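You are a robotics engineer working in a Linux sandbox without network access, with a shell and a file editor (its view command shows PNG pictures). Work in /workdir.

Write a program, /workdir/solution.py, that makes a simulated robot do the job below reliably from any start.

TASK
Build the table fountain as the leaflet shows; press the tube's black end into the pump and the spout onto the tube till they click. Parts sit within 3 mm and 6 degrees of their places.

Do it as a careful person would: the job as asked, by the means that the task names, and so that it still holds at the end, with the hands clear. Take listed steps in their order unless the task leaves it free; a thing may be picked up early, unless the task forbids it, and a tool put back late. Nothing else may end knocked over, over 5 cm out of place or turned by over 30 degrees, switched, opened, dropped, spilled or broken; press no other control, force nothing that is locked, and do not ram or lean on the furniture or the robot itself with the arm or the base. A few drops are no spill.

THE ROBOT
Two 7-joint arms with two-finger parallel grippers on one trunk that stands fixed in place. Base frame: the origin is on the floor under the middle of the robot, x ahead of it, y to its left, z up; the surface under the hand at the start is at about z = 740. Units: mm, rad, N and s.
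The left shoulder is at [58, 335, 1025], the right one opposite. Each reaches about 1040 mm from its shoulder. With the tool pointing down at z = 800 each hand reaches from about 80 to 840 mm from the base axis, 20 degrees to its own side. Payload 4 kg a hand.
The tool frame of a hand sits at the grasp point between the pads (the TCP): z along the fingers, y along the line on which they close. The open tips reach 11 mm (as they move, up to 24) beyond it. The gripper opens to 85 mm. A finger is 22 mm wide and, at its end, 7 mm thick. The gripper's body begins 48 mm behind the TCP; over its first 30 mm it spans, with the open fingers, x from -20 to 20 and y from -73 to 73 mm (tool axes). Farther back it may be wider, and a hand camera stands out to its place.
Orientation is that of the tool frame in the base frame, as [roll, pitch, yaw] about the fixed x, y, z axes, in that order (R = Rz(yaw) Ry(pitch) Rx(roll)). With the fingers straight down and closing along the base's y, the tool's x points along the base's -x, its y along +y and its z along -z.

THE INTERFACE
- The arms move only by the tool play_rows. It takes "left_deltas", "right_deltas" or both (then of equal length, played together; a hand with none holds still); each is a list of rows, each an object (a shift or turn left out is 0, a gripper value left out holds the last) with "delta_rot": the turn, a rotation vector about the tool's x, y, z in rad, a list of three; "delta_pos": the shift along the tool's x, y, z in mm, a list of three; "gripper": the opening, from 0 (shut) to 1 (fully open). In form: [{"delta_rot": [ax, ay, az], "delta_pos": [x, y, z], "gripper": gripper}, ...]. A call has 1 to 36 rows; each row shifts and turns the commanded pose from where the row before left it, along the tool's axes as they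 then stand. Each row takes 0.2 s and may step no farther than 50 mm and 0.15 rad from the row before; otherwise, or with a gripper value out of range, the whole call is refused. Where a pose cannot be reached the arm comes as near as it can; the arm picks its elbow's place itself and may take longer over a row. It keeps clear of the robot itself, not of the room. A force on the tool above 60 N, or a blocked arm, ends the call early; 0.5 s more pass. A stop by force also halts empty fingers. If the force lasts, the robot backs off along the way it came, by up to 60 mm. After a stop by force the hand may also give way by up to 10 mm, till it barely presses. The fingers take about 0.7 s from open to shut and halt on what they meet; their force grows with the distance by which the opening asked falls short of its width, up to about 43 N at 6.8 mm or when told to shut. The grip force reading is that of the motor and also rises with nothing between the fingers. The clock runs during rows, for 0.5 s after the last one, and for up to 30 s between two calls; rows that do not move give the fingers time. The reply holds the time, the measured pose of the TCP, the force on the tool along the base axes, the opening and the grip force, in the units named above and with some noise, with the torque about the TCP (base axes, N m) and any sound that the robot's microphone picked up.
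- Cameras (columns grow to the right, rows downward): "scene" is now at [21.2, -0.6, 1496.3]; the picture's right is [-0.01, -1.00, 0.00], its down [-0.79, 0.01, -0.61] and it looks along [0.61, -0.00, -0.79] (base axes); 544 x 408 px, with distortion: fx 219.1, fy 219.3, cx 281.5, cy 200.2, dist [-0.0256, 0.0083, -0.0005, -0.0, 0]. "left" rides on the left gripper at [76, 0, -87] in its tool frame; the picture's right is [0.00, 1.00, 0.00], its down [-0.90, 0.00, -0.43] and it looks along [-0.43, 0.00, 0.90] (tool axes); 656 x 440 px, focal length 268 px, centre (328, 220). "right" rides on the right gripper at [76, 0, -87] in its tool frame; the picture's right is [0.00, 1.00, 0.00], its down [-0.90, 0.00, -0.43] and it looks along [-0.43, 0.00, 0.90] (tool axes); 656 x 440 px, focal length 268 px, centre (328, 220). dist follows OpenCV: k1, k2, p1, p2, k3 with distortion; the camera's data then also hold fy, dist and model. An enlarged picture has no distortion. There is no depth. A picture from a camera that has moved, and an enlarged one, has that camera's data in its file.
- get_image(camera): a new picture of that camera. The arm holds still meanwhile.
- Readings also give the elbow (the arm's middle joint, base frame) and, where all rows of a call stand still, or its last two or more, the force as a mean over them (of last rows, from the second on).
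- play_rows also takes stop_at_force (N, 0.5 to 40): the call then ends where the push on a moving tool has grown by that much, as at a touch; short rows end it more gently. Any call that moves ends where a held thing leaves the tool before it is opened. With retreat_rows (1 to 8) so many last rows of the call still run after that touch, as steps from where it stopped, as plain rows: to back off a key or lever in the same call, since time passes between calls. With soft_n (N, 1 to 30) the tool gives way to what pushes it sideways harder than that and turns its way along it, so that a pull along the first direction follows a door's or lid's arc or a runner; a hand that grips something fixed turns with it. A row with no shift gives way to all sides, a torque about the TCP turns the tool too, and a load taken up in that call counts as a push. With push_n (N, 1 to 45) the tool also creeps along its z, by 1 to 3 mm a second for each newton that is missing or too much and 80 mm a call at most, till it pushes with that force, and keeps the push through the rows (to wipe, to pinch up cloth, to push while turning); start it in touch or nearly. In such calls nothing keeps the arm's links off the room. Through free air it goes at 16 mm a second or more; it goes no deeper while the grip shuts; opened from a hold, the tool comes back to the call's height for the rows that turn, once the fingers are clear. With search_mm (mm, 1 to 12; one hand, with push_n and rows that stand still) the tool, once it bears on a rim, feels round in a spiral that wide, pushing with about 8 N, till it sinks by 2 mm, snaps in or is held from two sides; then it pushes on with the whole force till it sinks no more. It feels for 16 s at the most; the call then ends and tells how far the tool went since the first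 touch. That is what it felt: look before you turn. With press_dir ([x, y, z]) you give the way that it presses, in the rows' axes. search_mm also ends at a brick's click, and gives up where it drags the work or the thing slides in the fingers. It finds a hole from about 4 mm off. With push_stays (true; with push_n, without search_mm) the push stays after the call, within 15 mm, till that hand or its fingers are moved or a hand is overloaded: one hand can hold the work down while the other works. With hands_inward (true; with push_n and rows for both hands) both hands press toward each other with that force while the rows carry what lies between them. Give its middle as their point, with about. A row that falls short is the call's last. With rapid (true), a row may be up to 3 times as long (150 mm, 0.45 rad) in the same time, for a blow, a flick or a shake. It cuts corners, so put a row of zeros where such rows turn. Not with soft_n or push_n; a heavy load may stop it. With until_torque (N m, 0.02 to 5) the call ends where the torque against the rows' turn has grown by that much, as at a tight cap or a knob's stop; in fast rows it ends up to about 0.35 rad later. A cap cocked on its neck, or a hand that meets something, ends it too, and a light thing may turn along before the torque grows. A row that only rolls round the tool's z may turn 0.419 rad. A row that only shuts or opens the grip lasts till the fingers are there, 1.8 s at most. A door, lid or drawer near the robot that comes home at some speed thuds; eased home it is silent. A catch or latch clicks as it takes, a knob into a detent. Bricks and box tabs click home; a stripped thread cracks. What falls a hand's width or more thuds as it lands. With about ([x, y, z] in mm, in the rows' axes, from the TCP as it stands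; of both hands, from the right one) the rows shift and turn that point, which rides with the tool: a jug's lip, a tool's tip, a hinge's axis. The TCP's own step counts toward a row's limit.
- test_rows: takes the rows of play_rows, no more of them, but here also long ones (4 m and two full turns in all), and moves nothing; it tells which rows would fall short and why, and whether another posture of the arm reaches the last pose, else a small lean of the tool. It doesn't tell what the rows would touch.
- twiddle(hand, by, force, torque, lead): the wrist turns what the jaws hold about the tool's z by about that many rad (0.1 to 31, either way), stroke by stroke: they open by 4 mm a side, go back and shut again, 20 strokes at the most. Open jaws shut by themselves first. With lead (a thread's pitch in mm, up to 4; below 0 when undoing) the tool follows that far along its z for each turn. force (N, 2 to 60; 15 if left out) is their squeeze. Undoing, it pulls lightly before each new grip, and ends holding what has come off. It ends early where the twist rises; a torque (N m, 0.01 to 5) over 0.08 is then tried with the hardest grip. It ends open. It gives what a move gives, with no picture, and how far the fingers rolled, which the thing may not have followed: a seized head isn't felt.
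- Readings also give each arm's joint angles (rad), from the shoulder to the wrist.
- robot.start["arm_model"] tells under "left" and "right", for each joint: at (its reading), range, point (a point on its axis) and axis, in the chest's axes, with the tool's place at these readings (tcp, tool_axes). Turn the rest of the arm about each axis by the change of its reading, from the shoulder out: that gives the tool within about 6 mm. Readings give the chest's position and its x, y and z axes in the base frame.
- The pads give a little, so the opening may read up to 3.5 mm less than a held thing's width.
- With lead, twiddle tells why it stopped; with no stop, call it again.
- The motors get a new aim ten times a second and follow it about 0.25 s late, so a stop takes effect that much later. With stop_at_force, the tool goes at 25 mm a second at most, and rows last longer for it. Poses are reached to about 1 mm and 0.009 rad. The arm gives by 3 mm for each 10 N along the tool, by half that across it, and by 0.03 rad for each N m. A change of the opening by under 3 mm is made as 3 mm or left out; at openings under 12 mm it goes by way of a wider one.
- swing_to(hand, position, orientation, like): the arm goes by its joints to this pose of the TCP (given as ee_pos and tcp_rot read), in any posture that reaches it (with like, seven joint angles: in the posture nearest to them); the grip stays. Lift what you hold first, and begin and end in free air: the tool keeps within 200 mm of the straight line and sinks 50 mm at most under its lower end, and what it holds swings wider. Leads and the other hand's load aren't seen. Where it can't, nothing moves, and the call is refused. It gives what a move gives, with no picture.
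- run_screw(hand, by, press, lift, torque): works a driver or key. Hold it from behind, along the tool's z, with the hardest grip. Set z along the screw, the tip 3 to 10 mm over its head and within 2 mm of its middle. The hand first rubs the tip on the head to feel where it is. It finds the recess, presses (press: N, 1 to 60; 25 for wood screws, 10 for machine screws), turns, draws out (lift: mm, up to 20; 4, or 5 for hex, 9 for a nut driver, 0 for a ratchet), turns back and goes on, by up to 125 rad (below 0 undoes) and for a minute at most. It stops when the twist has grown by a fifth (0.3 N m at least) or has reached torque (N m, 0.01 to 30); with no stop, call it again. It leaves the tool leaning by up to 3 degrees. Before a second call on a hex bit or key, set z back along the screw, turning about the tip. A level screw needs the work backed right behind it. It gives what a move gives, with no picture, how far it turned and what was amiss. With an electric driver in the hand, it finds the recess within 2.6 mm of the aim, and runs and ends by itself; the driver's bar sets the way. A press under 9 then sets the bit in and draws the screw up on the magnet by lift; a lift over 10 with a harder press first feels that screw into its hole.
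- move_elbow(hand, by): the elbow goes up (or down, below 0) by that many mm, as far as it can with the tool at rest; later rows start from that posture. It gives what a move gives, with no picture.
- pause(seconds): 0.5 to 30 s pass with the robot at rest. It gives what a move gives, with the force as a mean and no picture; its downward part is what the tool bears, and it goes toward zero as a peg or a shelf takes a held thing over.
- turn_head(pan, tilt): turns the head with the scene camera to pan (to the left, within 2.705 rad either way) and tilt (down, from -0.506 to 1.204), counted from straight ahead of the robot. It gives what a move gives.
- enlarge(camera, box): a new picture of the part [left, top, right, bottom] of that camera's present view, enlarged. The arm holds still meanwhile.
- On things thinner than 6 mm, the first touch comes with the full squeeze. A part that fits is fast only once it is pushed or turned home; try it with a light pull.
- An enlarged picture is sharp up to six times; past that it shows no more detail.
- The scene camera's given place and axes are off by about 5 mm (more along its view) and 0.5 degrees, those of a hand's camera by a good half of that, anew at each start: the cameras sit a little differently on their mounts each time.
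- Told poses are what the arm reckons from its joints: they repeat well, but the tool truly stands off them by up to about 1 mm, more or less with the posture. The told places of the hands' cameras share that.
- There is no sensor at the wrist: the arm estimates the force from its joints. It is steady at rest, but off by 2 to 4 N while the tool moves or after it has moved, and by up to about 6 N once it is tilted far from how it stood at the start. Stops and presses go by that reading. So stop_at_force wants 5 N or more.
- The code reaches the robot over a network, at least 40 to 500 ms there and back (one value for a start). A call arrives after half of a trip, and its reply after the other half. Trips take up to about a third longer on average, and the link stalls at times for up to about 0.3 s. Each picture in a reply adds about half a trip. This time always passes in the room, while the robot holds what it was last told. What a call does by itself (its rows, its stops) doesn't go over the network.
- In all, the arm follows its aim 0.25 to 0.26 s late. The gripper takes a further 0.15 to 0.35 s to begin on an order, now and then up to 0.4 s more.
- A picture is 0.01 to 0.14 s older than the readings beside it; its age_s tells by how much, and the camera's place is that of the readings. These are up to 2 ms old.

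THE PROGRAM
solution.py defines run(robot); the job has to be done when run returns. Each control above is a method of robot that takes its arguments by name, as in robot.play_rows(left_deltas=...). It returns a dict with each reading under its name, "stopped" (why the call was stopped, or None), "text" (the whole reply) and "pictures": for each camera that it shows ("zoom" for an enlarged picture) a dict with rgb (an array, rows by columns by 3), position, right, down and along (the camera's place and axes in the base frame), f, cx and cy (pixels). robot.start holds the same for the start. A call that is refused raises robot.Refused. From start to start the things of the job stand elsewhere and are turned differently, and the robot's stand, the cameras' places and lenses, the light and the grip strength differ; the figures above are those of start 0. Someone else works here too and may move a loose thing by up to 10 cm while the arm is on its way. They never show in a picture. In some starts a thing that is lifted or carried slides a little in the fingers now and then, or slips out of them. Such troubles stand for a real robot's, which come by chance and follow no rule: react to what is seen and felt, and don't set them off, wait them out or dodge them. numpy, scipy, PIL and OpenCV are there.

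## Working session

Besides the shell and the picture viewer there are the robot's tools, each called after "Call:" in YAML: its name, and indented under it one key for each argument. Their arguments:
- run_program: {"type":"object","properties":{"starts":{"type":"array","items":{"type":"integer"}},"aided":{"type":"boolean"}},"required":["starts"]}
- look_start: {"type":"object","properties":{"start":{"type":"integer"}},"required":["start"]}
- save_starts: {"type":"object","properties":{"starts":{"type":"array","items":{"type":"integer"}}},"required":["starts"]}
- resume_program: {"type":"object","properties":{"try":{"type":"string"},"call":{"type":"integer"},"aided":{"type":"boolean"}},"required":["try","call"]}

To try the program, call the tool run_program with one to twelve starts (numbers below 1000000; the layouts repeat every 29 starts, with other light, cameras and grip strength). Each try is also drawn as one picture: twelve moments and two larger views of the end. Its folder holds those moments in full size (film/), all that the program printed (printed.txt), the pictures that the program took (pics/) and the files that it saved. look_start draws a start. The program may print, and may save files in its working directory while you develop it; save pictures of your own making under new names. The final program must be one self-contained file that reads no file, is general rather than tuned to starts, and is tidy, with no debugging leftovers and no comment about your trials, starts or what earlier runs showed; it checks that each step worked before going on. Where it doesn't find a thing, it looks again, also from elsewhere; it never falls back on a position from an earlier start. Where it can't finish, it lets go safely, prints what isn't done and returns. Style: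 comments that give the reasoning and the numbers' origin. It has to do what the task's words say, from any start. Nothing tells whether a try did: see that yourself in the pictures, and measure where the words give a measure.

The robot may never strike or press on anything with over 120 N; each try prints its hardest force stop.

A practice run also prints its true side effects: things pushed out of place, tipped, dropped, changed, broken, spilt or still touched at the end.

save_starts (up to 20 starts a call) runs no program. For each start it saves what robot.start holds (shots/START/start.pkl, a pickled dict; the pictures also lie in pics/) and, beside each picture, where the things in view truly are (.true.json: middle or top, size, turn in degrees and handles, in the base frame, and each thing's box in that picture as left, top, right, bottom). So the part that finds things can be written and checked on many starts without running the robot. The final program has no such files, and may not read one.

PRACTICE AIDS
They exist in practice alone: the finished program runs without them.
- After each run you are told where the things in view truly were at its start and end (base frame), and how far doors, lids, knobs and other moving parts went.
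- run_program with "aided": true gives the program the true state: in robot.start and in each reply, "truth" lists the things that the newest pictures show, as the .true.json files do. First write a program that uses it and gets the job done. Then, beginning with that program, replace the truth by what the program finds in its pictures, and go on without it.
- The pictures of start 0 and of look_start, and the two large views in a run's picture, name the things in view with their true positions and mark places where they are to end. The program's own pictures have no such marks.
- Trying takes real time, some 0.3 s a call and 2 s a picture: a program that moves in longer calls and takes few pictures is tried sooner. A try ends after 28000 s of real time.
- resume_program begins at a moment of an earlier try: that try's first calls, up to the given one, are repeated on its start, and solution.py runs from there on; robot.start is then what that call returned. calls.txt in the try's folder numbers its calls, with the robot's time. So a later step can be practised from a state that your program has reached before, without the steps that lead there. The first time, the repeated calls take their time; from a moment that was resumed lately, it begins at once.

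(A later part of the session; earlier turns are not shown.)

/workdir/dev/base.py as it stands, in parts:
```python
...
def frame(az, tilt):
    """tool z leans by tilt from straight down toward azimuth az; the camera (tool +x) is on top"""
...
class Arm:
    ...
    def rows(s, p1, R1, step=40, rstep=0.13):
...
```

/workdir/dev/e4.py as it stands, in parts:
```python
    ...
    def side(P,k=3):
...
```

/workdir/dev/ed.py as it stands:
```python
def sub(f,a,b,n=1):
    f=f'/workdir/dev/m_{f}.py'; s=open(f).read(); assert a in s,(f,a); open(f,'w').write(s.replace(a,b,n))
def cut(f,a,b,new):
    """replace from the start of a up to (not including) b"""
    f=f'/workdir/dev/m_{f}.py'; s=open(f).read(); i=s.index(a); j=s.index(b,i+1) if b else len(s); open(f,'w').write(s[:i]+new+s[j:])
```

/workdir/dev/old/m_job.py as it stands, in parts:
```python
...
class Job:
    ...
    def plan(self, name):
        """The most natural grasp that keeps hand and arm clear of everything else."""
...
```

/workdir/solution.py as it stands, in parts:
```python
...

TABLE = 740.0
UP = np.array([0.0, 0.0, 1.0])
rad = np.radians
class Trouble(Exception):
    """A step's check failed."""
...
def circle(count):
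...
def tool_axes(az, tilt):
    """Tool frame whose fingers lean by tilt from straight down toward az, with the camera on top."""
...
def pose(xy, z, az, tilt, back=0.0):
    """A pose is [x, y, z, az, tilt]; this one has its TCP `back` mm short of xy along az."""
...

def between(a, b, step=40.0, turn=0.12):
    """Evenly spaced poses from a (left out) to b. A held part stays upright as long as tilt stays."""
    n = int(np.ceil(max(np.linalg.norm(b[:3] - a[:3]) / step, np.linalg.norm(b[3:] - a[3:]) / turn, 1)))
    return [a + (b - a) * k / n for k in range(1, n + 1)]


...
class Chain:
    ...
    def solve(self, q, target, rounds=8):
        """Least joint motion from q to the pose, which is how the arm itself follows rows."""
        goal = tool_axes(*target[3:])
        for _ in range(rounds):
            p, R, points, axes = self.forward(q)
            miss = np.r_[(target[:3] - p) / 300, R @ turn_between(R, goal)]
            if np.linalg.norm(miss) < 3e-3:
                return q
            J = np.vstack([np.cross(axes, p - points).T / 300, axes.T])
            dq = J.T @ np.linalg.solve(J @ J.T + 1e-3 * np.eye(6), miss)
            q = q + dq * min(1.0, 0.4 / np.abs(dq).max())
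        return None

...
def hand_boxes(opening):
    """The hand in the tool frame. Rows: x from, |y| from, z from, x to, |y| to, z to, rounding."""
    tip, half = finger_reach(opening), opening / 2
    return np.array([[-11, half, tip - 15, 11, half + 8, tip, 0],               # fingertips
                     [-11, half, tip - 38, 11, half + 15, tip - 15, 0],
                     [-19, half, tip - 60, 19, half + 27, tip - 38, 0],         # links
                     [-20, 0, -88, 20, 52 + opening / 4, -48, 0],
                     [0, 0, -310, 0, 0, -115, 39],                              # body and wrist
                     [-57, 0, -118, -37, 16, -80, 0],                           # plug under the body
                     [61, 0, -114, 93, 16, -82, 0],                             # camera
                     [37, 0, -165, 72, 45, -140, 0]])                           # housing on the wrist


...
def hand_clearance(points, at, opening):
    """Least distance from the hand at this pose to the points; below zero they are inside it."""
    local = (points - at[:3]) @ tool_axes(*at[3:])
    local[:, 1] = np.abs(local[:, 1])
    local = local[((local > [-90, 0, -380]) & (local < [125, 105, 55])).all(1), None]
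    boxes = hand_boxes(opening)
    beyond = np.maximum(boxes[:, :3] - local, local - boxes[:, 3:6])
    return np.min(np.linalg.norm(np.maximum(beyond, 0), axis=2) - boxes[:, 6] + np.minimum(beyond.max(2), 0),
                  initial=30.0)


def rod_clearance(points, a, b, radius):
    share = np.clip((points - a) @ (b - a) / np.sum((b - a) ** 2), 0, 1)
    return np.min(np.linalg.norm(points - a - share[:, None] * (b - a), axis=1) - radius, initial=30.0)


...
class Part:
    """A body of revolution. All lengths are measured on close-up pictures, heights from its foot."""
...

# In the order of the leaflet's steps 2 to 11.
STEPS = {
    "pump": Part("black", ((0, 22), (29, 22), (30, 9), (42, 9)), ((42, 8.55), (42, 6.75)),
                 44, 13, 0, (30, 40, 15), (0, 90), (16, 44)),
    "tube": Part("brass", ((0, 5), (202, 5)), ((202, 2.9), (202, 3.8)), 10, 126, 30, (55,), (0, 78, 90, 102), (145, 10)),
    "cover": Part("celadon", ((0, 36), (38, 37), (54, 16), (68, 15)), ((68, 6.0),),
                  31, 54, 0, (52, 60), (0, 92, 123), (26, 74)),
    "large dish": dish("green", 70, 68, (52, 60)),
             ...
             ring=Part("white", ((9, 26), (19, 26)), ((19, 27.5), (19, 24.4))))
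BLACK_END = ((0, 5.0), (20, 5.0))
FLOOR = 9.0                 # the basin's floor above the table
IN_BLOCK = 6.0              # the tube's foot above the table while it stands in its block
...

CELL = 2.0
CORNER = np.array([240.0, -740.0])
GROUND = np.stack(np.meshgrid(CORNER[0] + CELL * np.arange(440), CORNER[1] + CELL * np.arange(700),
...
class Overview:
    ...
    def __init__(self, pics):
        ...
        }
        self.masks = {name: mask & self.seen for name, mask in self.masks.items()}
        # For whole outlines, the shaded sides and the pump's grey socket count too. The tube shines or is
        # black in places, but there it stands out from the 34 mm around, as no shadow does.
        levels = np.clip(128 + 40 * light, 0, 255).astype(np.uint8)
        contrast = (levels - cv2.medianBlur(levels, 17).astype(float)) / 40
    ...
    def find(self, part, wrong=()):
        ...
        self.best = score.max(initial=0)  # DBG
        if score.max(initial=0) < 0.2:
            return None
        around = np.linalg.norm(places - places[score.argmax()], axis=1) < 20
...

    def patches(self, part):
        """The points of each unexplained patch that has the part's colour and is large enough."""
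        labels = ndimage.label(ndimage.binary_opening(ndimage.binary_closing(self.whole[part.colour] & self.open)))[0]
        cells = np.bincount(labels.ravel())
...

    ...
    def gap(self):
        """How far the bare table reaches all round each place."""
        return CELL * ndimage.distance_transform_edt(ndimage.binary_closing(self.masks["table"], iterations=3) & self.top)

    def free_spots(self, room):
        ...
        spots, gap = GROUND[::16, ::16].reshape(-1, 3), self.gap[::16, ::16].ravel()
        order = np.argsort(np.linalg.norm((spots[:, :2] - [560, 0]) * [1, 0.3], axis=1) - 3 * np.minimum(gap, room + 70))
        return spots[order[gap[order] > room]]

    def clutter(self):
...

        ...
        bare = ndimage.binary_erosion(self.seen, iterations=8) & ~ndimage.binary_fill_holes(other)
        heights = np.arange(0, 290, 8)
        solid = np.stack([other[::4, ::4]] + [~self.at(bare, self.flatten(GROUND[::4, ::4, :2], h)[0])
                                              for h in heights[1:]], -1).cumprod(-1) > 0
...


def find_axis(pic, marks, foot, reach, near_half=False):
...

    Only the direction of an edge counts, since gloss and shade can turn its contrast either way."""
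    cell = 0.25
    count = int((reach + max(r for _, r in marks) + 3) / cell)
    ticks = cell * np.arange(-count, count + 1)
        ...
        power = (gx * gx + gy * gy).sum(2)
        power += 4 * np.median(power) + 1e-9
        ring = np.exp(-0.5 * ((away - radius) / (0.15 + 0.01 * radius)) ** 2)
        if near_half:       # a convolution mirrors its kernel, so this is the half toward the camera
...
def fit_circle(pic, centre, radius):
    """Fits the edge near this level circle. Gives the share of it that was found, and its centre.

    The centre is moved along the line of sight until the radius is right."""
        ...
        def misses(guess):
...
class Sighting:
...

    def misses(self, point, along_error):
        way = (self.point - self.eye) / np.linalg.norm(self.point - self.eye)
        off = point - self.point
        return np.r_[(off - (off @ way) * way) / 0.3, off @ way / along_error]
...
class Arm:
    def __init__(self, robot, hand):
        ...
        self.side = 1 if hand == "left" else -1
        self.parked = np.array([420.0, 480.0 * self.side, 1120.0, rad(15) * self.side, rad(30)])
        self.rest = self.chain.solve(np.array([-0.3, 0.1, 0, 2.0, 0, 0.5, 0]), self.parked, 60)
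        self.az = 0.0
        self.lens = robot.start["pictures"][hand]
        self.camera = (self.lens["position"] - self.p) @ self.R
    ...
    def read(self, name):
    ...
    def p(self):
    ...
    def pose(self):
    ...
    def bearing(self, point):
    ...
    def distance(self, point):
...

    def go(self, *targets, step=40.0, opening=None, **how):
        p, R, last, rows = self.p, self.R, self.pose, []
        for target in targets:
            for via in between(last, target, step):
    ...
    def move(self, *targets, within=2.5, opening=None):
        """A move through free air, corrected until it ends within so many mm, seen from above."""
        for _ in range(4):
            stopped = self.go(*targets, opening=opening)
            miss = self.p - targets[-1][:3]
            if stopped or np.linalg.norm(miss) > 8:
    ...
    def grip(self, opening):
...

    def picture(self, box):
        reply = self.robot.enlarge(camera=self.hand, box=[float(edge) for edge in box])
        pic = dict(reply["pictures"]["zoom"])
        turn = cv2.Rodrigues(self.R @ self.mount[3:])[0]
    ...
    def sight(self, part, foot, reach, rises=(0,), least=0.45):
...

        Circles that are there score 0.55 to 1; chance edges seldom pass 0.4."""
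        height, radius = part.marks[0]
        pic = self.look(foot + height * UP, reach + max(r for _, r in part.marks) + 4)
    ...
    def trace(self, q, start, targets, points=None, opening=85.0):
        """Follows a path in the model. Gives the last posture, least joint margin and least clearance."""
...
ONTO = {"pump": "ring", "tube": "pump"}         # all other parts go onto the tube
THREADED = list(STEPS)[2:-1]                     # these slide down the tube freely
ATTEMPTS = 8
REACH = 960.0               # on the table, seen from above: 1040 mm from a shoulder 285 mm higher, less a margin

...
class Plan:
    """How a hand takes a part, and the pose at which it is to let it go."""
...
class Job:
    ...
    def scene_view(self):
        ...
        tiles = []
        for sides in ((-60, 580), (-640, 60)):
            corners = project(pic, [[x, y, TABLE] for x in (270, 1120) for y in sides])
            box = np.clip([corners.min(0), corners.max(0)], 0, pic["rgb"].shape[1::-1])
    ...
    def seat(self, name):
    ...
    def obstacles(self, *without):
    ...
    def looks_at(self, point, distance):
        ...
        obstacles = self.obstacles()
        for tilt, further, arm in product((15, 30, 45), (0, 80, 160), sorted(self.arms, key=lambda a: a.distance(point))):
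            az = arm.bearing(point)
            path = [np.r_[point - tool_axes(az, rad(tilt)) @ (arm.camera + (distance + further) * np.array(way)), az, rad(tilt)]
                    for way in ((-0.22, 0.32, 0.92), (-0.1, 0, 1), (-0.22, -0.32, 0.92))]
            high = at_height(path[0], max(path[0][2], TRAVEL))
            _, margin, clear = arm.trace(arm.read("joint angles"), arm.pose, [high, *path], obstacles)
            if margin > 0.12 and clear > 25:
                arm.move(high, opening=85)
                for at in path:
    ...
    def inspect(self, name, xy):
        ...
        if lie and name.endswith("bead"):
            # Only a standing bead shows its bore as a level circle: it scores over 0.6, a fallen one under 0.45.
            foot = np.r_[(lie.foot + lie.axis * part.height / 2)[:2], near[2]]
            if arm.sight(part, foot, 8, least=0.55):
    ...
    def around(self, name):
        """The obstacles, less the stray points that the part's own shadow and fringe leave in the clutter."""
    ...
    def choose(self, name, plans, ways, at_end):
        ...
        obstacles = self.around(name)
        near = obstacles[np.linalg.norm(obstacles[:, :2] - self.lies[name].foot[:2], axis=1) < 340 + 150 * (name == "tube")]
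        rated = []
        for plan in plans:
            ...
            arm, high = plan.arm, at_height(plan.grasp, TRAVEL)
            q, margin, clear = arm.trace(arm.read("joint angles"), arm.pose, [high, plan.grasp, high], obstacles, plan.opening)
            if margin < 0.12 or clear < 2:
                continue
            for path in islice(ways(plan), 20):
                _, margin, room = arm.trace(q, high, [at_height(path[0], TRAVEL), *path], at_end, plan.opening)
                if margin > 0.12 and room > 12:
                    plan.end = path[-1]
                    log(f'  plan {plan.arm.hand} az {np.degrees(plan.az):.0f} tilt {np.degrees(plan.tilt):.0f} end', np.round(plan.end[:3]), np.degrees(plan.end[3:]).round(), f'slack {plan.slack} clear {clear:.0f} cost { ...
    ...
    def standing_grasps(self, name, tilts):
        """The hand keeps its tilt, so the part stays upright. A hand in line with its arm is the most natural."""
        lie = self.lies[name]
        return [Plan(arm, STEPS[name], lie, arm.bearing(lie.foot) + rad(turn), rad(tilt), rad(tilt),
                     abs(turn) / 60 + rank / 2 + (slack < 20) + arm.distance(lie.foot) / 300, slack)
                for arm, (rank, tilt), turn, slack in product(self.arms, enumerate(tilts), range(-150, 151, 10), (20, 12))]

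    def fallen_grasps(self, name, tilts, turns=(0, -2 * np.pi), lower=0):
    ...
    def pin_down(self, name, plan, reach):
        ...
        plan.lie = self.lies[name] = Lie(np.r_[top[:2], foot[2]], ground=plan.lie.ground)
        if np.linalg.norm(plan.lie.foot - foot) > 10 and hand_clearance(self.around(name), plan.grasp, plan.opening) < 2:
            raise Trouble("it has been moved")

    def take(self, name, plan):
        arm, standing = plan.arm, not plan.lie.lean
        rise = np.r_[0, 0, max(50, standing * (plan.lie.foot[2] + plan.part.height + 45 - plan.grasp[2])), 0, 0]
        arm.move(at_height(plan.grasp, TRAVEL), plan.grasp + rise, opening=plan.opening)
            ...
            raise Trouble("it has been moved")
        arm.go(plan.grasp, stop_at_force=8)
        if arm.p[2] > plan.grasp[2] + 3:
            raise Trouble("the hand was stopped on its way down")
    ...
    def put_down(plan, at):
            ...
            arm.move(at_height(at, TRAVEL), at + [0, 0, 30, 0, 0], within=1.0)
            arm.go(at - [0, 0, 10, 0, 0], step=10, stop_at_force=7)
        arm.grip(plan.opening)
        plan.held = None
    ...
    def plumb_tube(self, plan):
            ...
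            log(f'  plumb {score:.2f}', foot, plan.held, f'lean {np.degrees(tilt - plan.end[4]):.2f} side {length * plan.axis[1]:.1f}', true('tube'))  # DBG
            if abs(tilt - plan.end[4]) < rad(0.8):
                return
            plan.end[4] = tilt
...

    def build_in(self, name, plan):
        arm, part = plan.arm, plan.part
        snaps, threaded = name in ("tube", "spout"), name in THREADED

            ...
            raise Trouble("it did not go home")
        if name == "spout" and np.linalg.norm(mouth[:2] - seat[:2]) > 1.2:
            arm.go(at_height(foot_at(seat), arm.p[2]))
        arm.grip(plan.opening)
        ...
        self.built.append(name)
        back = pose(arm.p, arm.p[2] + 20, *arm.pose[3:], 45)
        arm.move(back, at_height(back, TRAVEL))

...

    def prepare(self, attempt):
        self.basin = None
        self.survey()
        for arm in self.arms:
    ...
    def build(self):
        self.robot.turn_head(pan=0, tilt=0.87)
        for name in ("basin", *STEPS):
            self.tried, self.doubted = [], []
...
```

```bash
cd /workdir && cat > /tmp/e.py <<'E'
exec(open('/workdir/dev/ed.py').read())
# ---- head
sub('head','''TABLE = 740.0
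''','''TABLE = 740.0               # height of the table top, from the robot's description
''')
# ---- kin
sub('kin','''def between(a, b, step=40.0, turn=0.12):
    """Evenly spaced poses from a (left out) to b. A held part stays upright as long as tilt stays."""
''','''def between(a, b, step=40.0, turn=0.12):
    """Evenly spaced poses from a (left out) to b, a fifth within a row's limits of 50 mm and 0.15 rad.

    A held part stays upright as long as tilt stays."""
''')
sub('kin','''        """Least joint motion from q to the pose, which is how the arm itself follows rows."""
''','''        """Least joint motion from q to the pose, which is how the arm itself follows rows; None if out of reach.

        300 mm of shift weigh as much as 1 rad of turn, and the result is good to 1 mm."""
''')
sub('kin','''    """The hand in the tool frame. Rows: x from, |y| from, z from, x to, |y| to, z to, rounding."""
''','''    """The hand in the tool frame, from the robot's description and from pictures of it.

    Rows: x from, |y| from, z from, x to, |y| to, z to, rounding."""
''')
sub('kin','''    """Least distance from the hand at this pose to the points; below zero they are inside it."""
''','''    """Least distance, up to 30 mm, from the hand at this pose to the points; below zero they are inside it."""
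''')
sub('kin','''def rod_clearance(points, a, b, radius):
''','''def rod_clearance(points, a, b, radius):
    """The same for a round rod from a to b."""
''')
# ---- parts
sub('parts','''    "tube": Part("brass", ((0, 5), (202, 5)), ((202, 2.9), (202, 3.8)), 10, 126, 30, (55,), (0, 78, 90, 102), (145, 10)),
''','''    "tube": Part("brass", ((0, 5), (202, 5)), ((202, 2.9), (202, 3.8)),
                 10, 126, 30, (55,), (0, 78, 90, 102), (145, 10)),
''')
sub('parts','''# In the order of the leaflet's steps 2 to 11.
''','''# In the order of the leaflet's steps 2 to 11. The lower a part sits on the tube, the further the hand has
# to lean for its body to pass the tube's top. A fallen tube lies flat or has one end on its block.
''')
sub('parts','''BLACK_END = ((0, 5.0), (20, 5.0))
''','''BLACK_END = ((0, 5.0), (20, 5.0))       # the circles that bound the tube's black end
''')
# ---- view
sub('view','''CELL = 2.0
CORNER''','''# A grid over all of the table that the arms can reach, about as fine as the enlarged scene pictures.
CELL = 2.0
CORNER''')
sub('view','''        # For whole outlines, the shaded sides and the pump's grey socket count too. The tube shines or is
        # black in places, but there it stands out from the 34 mm around, as no shadow does.
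''','''        # For whole outlines, the shaded sides and the pump's grey socket count too. The tube gleams or is
        # black in places, but there it stands out from the 34 mm around, as no shadow does. The gleam is
        # about a cell narrower than the tube on either side.
''')
sub('view','''        if score.max(initial=0) < 0.2:
''','''        if score.max(initial=0) < 0.2:                  # a part in full view scores about 1, a half hidden one 0.5
''')
sub('view','''        """The points of each unexplained patch that has the part's colour and is large enough."""
''','''        """The points of each unexplained patch that has the part's colour and a third of its area from the side."""
''')
sub('view','''        return CELL * ndimage.distance_transform_edt(ndimage.binary_closing(self.masks["table"], iterations=3) & self.top)
''','''        bare = ndimage.binary_closing(self.masks["table"], iterations=3) & self.top
        return CELL * ndimage.distance_transform_edt(bare)
''')
sub('view','''        order = np.argsort(np.linalg.norm((spots[:, :2] - [560, 0]) * [1, 0.3], axis=1) - 3 * np.minimum(gap, room + 70))
''','''        stretch = np.linalg.norm((spots[:, :2] - [560, 0]) * [1, 0.3], axis=1)      # off the middle of the arms' reach
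        order = np.argsort(stretch - 3 * np.minimum(gap, room + 70))
''')
sub('view','''        heights = np.arange(0, 290, 8)
''','''        heights = np.arange(0, 290, 8)                  # the leaflets, the tallest things, are 266 mm high
''')
# ---- fine
sub('fine','''    cell = 0.25
''','''    cell = 0.25             # mm; about two pixels of a close-up
''')
sub('fine','''        power += 4 * np.median(power) + 1e-9
''','''        power += 4 * np.median(power) + 1e-9            # edges no stronger than the grain count little
''')
sub('fine','''    """Fits the edge near this level circle. Gives the share of it that was found, and its centre.
''','''    """Fits the edge within 0.9 mm of this level circle. Gives the share of it that was found, and its centre.
''')
sub('fine','''    def misses(self, point, along_error):
''','''    def misses(self, point, along_error):
        """How far the point is off, in units of the errors: 0.3 mm across, along_error along."""
''')
# ---- arm
sub('arm','''        self.parked = np.array(''','''        # High and to the side, where the arm hides nothing; the elbow is bent, and no joint is near a limit.
        self.parked = np.array(''')
sub('arm','''    def go(self, *targets, step=40.0, opening=None, **how):
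''','''    def go(self, *targets, step=40.0, opening=None, **how):
        """Goes through the poses in straight lines. Gives the reason if it was stopped."""
''')
sub('arm','''        """A move through free air, corrected until it ends within so many mm, seen from above."""
''','''        """A move through free air, corrected until it ends within so many mm, seen from above.

        The arm settles to within a few mm, so a miss by 8 means that the pose is out of reach."""
''')
sub('arm','''    def picture(self, box):
''','''    def picture(self, box):
        """An enlarged picture, with the camera's place as calibrated."""
''')
sub('arm','''        Circles that are there score 0.55 to 1; chance edges seldom pass 0.4."""
''','''        A circle that is there has over half of its rim on edges; chance edges cover about a third."""
''')
sub('arm','''        self.az = 0.0
''','''        self.az = 0.0                   # as last commanded: it tells how many full turns the wrist has made
''')
# ---- job
sub('job','''ATTEMPTS = 8
''','''ATTEMPTS = 8                # for each part; a fallen one can need three: to turn it, to stand it up, to build it in
''')
sub('job','''THREADED = list(STEPS)[2:-1]                     # these''','''THREADED = list(STEPS)[2:-1]                    # these''')
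sub('job','''        for sides in ((-60, 580), (-640, 60)):
''','''        for sides in ((-60, 580), (-640, 60)):          # in two halves, each of which can be enlarged twice as much
''')
sub('job','''        for tilt, further, arm in product((15, 30, 45), (0, 80, 160), sorted(self.arms, key=lambda a: a.distance(point))):
            az = arm.bearing(point)
            path = [np.r_[point - tool_axes(az, rad(tilt)) @ (arm.camera + (distance + further) * np.array(way)), az, rad(tilt)]
                    for way in ((-0.22, 0.32, 0.92), (-0.1, 0, 1), (-0.22, -0.32, 0.92))]
''','''        arms = sorted(self.arms, key=lambda arm: arm.distance(point))
        sights = np.array([(-0.22, 0.32, 0.92), (-0.1, 0, 1), (-0.22, -0.32, 0.92)])    # these pass over the fingers
        for tilt, further, arm in product(rad([15, 30, 45]), (0, 80, 160), arms):
            az = arm.bearing(point)
            path = [np.r_[point - tool_axes(az, tilt) @ (arm.camera + (distance + further) * way), az, tilt]
                    for way in sights]
''')
sub('job','''            if margin > 0.12 and clear > 25:
''','''            if margin > MARGIN and clear > 25:
''')
sub('job','''            # Only a standing bead shows its bore as a level circle: it scores over 0.6, a fallen one under 0.45.
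''','''            # Only a standing bead shows its bore as a level circle.
''')
sub('job','''        near = obstacles[np.linalg.norm(obstacles[:, :2] - self.lies[name].foot[:2], axis=1) < 340 + 150 * (name == "tube")]
''','''        away = np.linalg.norm(obstacles[:, :2] - self.lies[name].foot[:2], axis=1)
        near = obstacles[away < 340 + 150 * (name == "tube")]      # the hand's length, from where it grips
''')
sub('job','''            q, margin, clear = arm.trace(arm.read("joint angles"), arm.pose, [high, plan.grasp, high], obstacles, plan.opening)
            if margin < 0.12 or clear < 2:
''','''            q, margin, clear = arm.trace(arm.read("joint angles"), arm.pose, [high, plan.grasp, high],
                                         obstacles, plan.opening)
            if margin < MARGIN or clear < 2:
''')
sub('job','''                if margin > 0.12 and room > 12:
''','''                if margin > MARGIN and room > 12:
''')
sub('job','''REACH = 960.0 ''','''MARGIN = 0.12               # rad that a planned path keeps from the joints' limits, for the model's error
REACH = 960.0 ''')
sub('job','''        if np.linalg.norm(plan.lie.foot - foot) > 10 and hand_clearance(self.around(name), plan.grasp, plan.opening) < 2:
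            raise Trouble("it has been moved")
''','''        moved = np.linalg.norm(plan.lie.foot - foot) > 10           # more than the scene camera's error
        if moved and hand_clearance(self.around(name), plan.grasp, plan.opening) < 2:
            raise Trouble("it has been moved")
''')
sub('job','''    def take(self, name, plan):
''','''    def take(self, name, plan):
        """Looks at the part from 45 mm over its top, makes sure that it is still there, grips it and lifts it."""
''')
sub('job','''        arm.go(plan.grasp, stop_at_force=8)
''','''        arm.go(plan.grasp, stop_at_force=TOUCH + 1)
''')
sub('job','''step=10, stop_at_force=7)
        arm.grip(plan.opening)''','''step=10, stop_at_force=TOUCH)
        arm.grip(plan.opening)''')
sub('job','''step=10, stop_at_force=7)
            above''','''step=10, stop_at_force=TOUCH)
            above''')
sub('job','''MARGIN = 0.12 ''','''TOUCH = 7                   # N; the force reading is off by up to 6 N
MARGIN = 0.12 ''')
sub('job','''    def build_in(self, name, plan):
''','''    def build_in(self, name, plan):
        """Lowers the part onto its mouth until it rests at its seat. After a miss it measures again and feels round."""
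''')
sub('job','''            if abs(tilt - plan.end[4]) < rad(0.8):
''','''            if abs(tilt - plan.end[4]) < rad(0.8):      # 3 mm over its length, which the socket sets right
''')
sub('job','''        if name == "spout" and np.linalg.norm(mouth[:2] - seat[:2]) > 1.2:
''','''        if name == "spout" and np.linalg.norm(mouth[:2] - seat[:2]) > 1.2:      # the stack leans: set it upright
''')
sub('job','''        back = pose(arm.p, arm.p[2] + 20, *arm.pose[3:], 45)
''','''        back = pose(arm.p, arm.p[2] + 20, *arm.pose[3:], 45)        # the fingertips are then clear of the tube
''')
sub('job','''    def prepare(self, attempt):
''','''    def prepare(self, attempt):
        """The leaflet's step 1, the basin, stands ready. It is measured, from other sides at each new attempt."""
''')
sub('job','''        self.robot.turn_head(pan=0, tilt=0.87)
''','''        """Goes through the steps in order, and stops at one that can't be done."""
        self.robot.turn_head(pan=0, tilt=0.87)          # 50 degrees down has the whole table in view
''')
E
python3 /tmp/e.py; python3 dev/build.py final; awk 'length>120{print FILENAME": "FNR": "length}' solution.py; grep -n "^ *find \|  find " runs/019_start7/log.txt | head -24
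```

```text
1264 lines
solution.py: 974: 123
solution.py: 1113: 122
4:  find basin 0.65 [689.33  65.33] 
5:  find tube 0.75 [722. 324.] TRUE [711.0, 325.0] z [746.0, 948.0] tilt 0
6:  find block 0.25 [732. 320.] 
7:  find large dish 0.72 [ 486. -174.] TRUE [480.0, -170.0] z [740.0, 766.0] tilt 0
8:  find middle dish 0.85 [ 748. -142.] TRUE [737.0, -135.0] z [740.0, 766.0] tilt 0
9:  find cover 0.81 [580. 440.] TRUE [571.0, 441.0] z [740.0, 808.0] tilt 0
10:  find small dish 0.72 [788.8 225.6] TRUE [778.0, 228.0] z [740.0, 766.0] tilt 0
11:  find brown bead 0.93 [600. 224.] TRUE [592.0, 228.0] z [740.0, 764.0] tilt 0
12:  find blue bead 0.80 [906. 370.] TRUE [888.0, 371.0] z [740.0, 764.0] tilt 0
13:  find spout 0.95 [484.  -2.] TRUE [477.0, 1.0] z [740.0, 777.0] tilt 0
14:  find white bead 0.91 [538.67 226.67] TRUE [528.0, 229.0] z [740.0, 764.0] tilt 0
15:  find pump 0.69 [494. 159.] TRUE [483.0, 162.0] z [740.0, 782.0] tilt 0
41:  find basin 0.68 [680.  70.] TRUE [680.0, 70.0] z [740.0, 790.0] tilt 0
42:  find tube 0.75 [716. 330.] TRUE [711.0, 325.0] z [746.0, 948.0] tilt 0
43:  find block 0.28 [719.5 328.5] TRUE [711.0, 325.0] z [740.0, 774.0] tilt 0
44:  find large dish 0.75 [ 474.67 -169.33] TRUE [480.0, -170.0] z [740.0, 766.0] tilt 0
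45:  find middle dish 0.82 [ 738. -136.] TRUE [737.0, -135.0] z [740.0, 766.0] tilt 0
46:  find cover 0.81 [570. 444.] TRUE [571.0, 441.0] z [740.0, 808.0] tilt 0
47:  find small dish 0.77 [781.33 230.67] TRUE [778.0, 228.0] z [740.0, 766.0] tilt 0
48:  find brown bead 0.90 [592. 228.] TRUE [592.0, 228.0] z [740.0, 764.0] tilt 0
49:  find blue bead 0.86 [896. 376.] TRUE [888.0, 371.0] z [740.0, 764.0] tilt 0
50:  find spout 0.93 [474.   2.] TRUE [477.0, 1.0] z [740.0, 777.0] tilt 0
51:  find white bead 0.92 [528. 232.] TRUE [528.0, 229.0] z [740.0, 764.0] tilt 0
52:  find pump 0.72 [480. 164.] TRUE [483.0, 162.0] z [740.0, 782.0] tilt 0
```

```bash
cd /workdir && sed -n '974p;1113p' solution.py; cat > /tmp/e.py <<'E'
exec(open('/workdir/dev/ed.py').read())
sub('view','a part in full view scores about 1, a half hidden one 0.5','a quarter of what a part in full view scores')
sub('job','''        near = obstacles[away < 340 + 150 * (name == "tube")]      # the hand's length, from where it grips
''','''        near = obstacles[away < 340 + 150 * (name == "tube")]       # the hand's length, from where it grips
''')
sub('job','''"""Lowers the part onto its mouth until it rests at its seat. After a miss it measures again and feels round."""''','''"""Lowers the part onto its mouth until it rests at its seat; after a miss, measures again and feels round."""''')
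E
python3 /tmp/e.py; python3 dev/build.py final;  awk 'length>120{print FNR": "$0}' solution.py
```

```text
                for arm, (rank, tilt), turn, slack in product(self.arms, enumerate(tilts), range(-150, 151, 10), (20, 12))]
        fit = least_squares(lambda x: np.r_[views[0].misses(x, 20), views[1].misses(x, 20), (x[2] - mouth[2]) / 2], mouth)
1264 lines
974:                 for arm, (rank, tilt), turn, slack in product(self.arms, enumerate(tilts), range(-150, 151, 10), (20, 12))]
1113:         fit = least_squares(lambda x: np.r_[views[0].misses(x, 20), views[1].misses(x, 20), (x[2] - mouth[2]) / 2], mouth)
```

```bash
cd /workdir && cat > /tmp/e.py <<'E'
exec(open('/workdir/dev/ed.py').read())
sub('job','''        lie = self.lies[name]
        return [Plan(arm, STEPS[name], lie, arm.bearing(lie.foot) + rad(turn), rad(tilt), rad(tilt),
                     abs(turn) / 60 + rank / 2 + (slack < 20) + arm.distance(lie.foot) / 300, slack)
                for arm, (rank, tilt), turn, slack in product(self.arms, enumerate(tilts), range(-150, 151, 10), (20, 12))]
''','''        lie, turns = self.lies[name], range(-150, 151, 10)
        return [Plan(arm, STEPS[name], lie, arm.bearing(lie.foot) + rad(turn), rad(tilt), rad(tilt),
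                     abs(turn) / 60 + rank / 2 + (slack < 20) + arm.distance(lie.foot) / 300, slack)
                for arm, (rank, tilt), turn, slack in product(self.arms, enumerate(tilts), turns, (20, 12))]
''')
sub('job','''        fit = least_squares(lambda x: np.r_[views[0].misses(x, 20), views[1].misses(x, 20), (x[2] - mouth[2]) / 2], mouth)
''','''        # The lines of sight cross at the mouth, whose height is known to 2 mm.
        fit = least_squares(lambda x: np.r_[views[0].misses(x, 20), views[1].misses(x, 20), (x[2] - mouth[2]) / 2],
                            mouth)
''')
E
python3 /tmp/e.py; python3 dev/build.py final;  awk 'length>120{print FNR": "$0}' solution.py; python3 dev/build.py
```

```text
1266 lines
1408 lines
```

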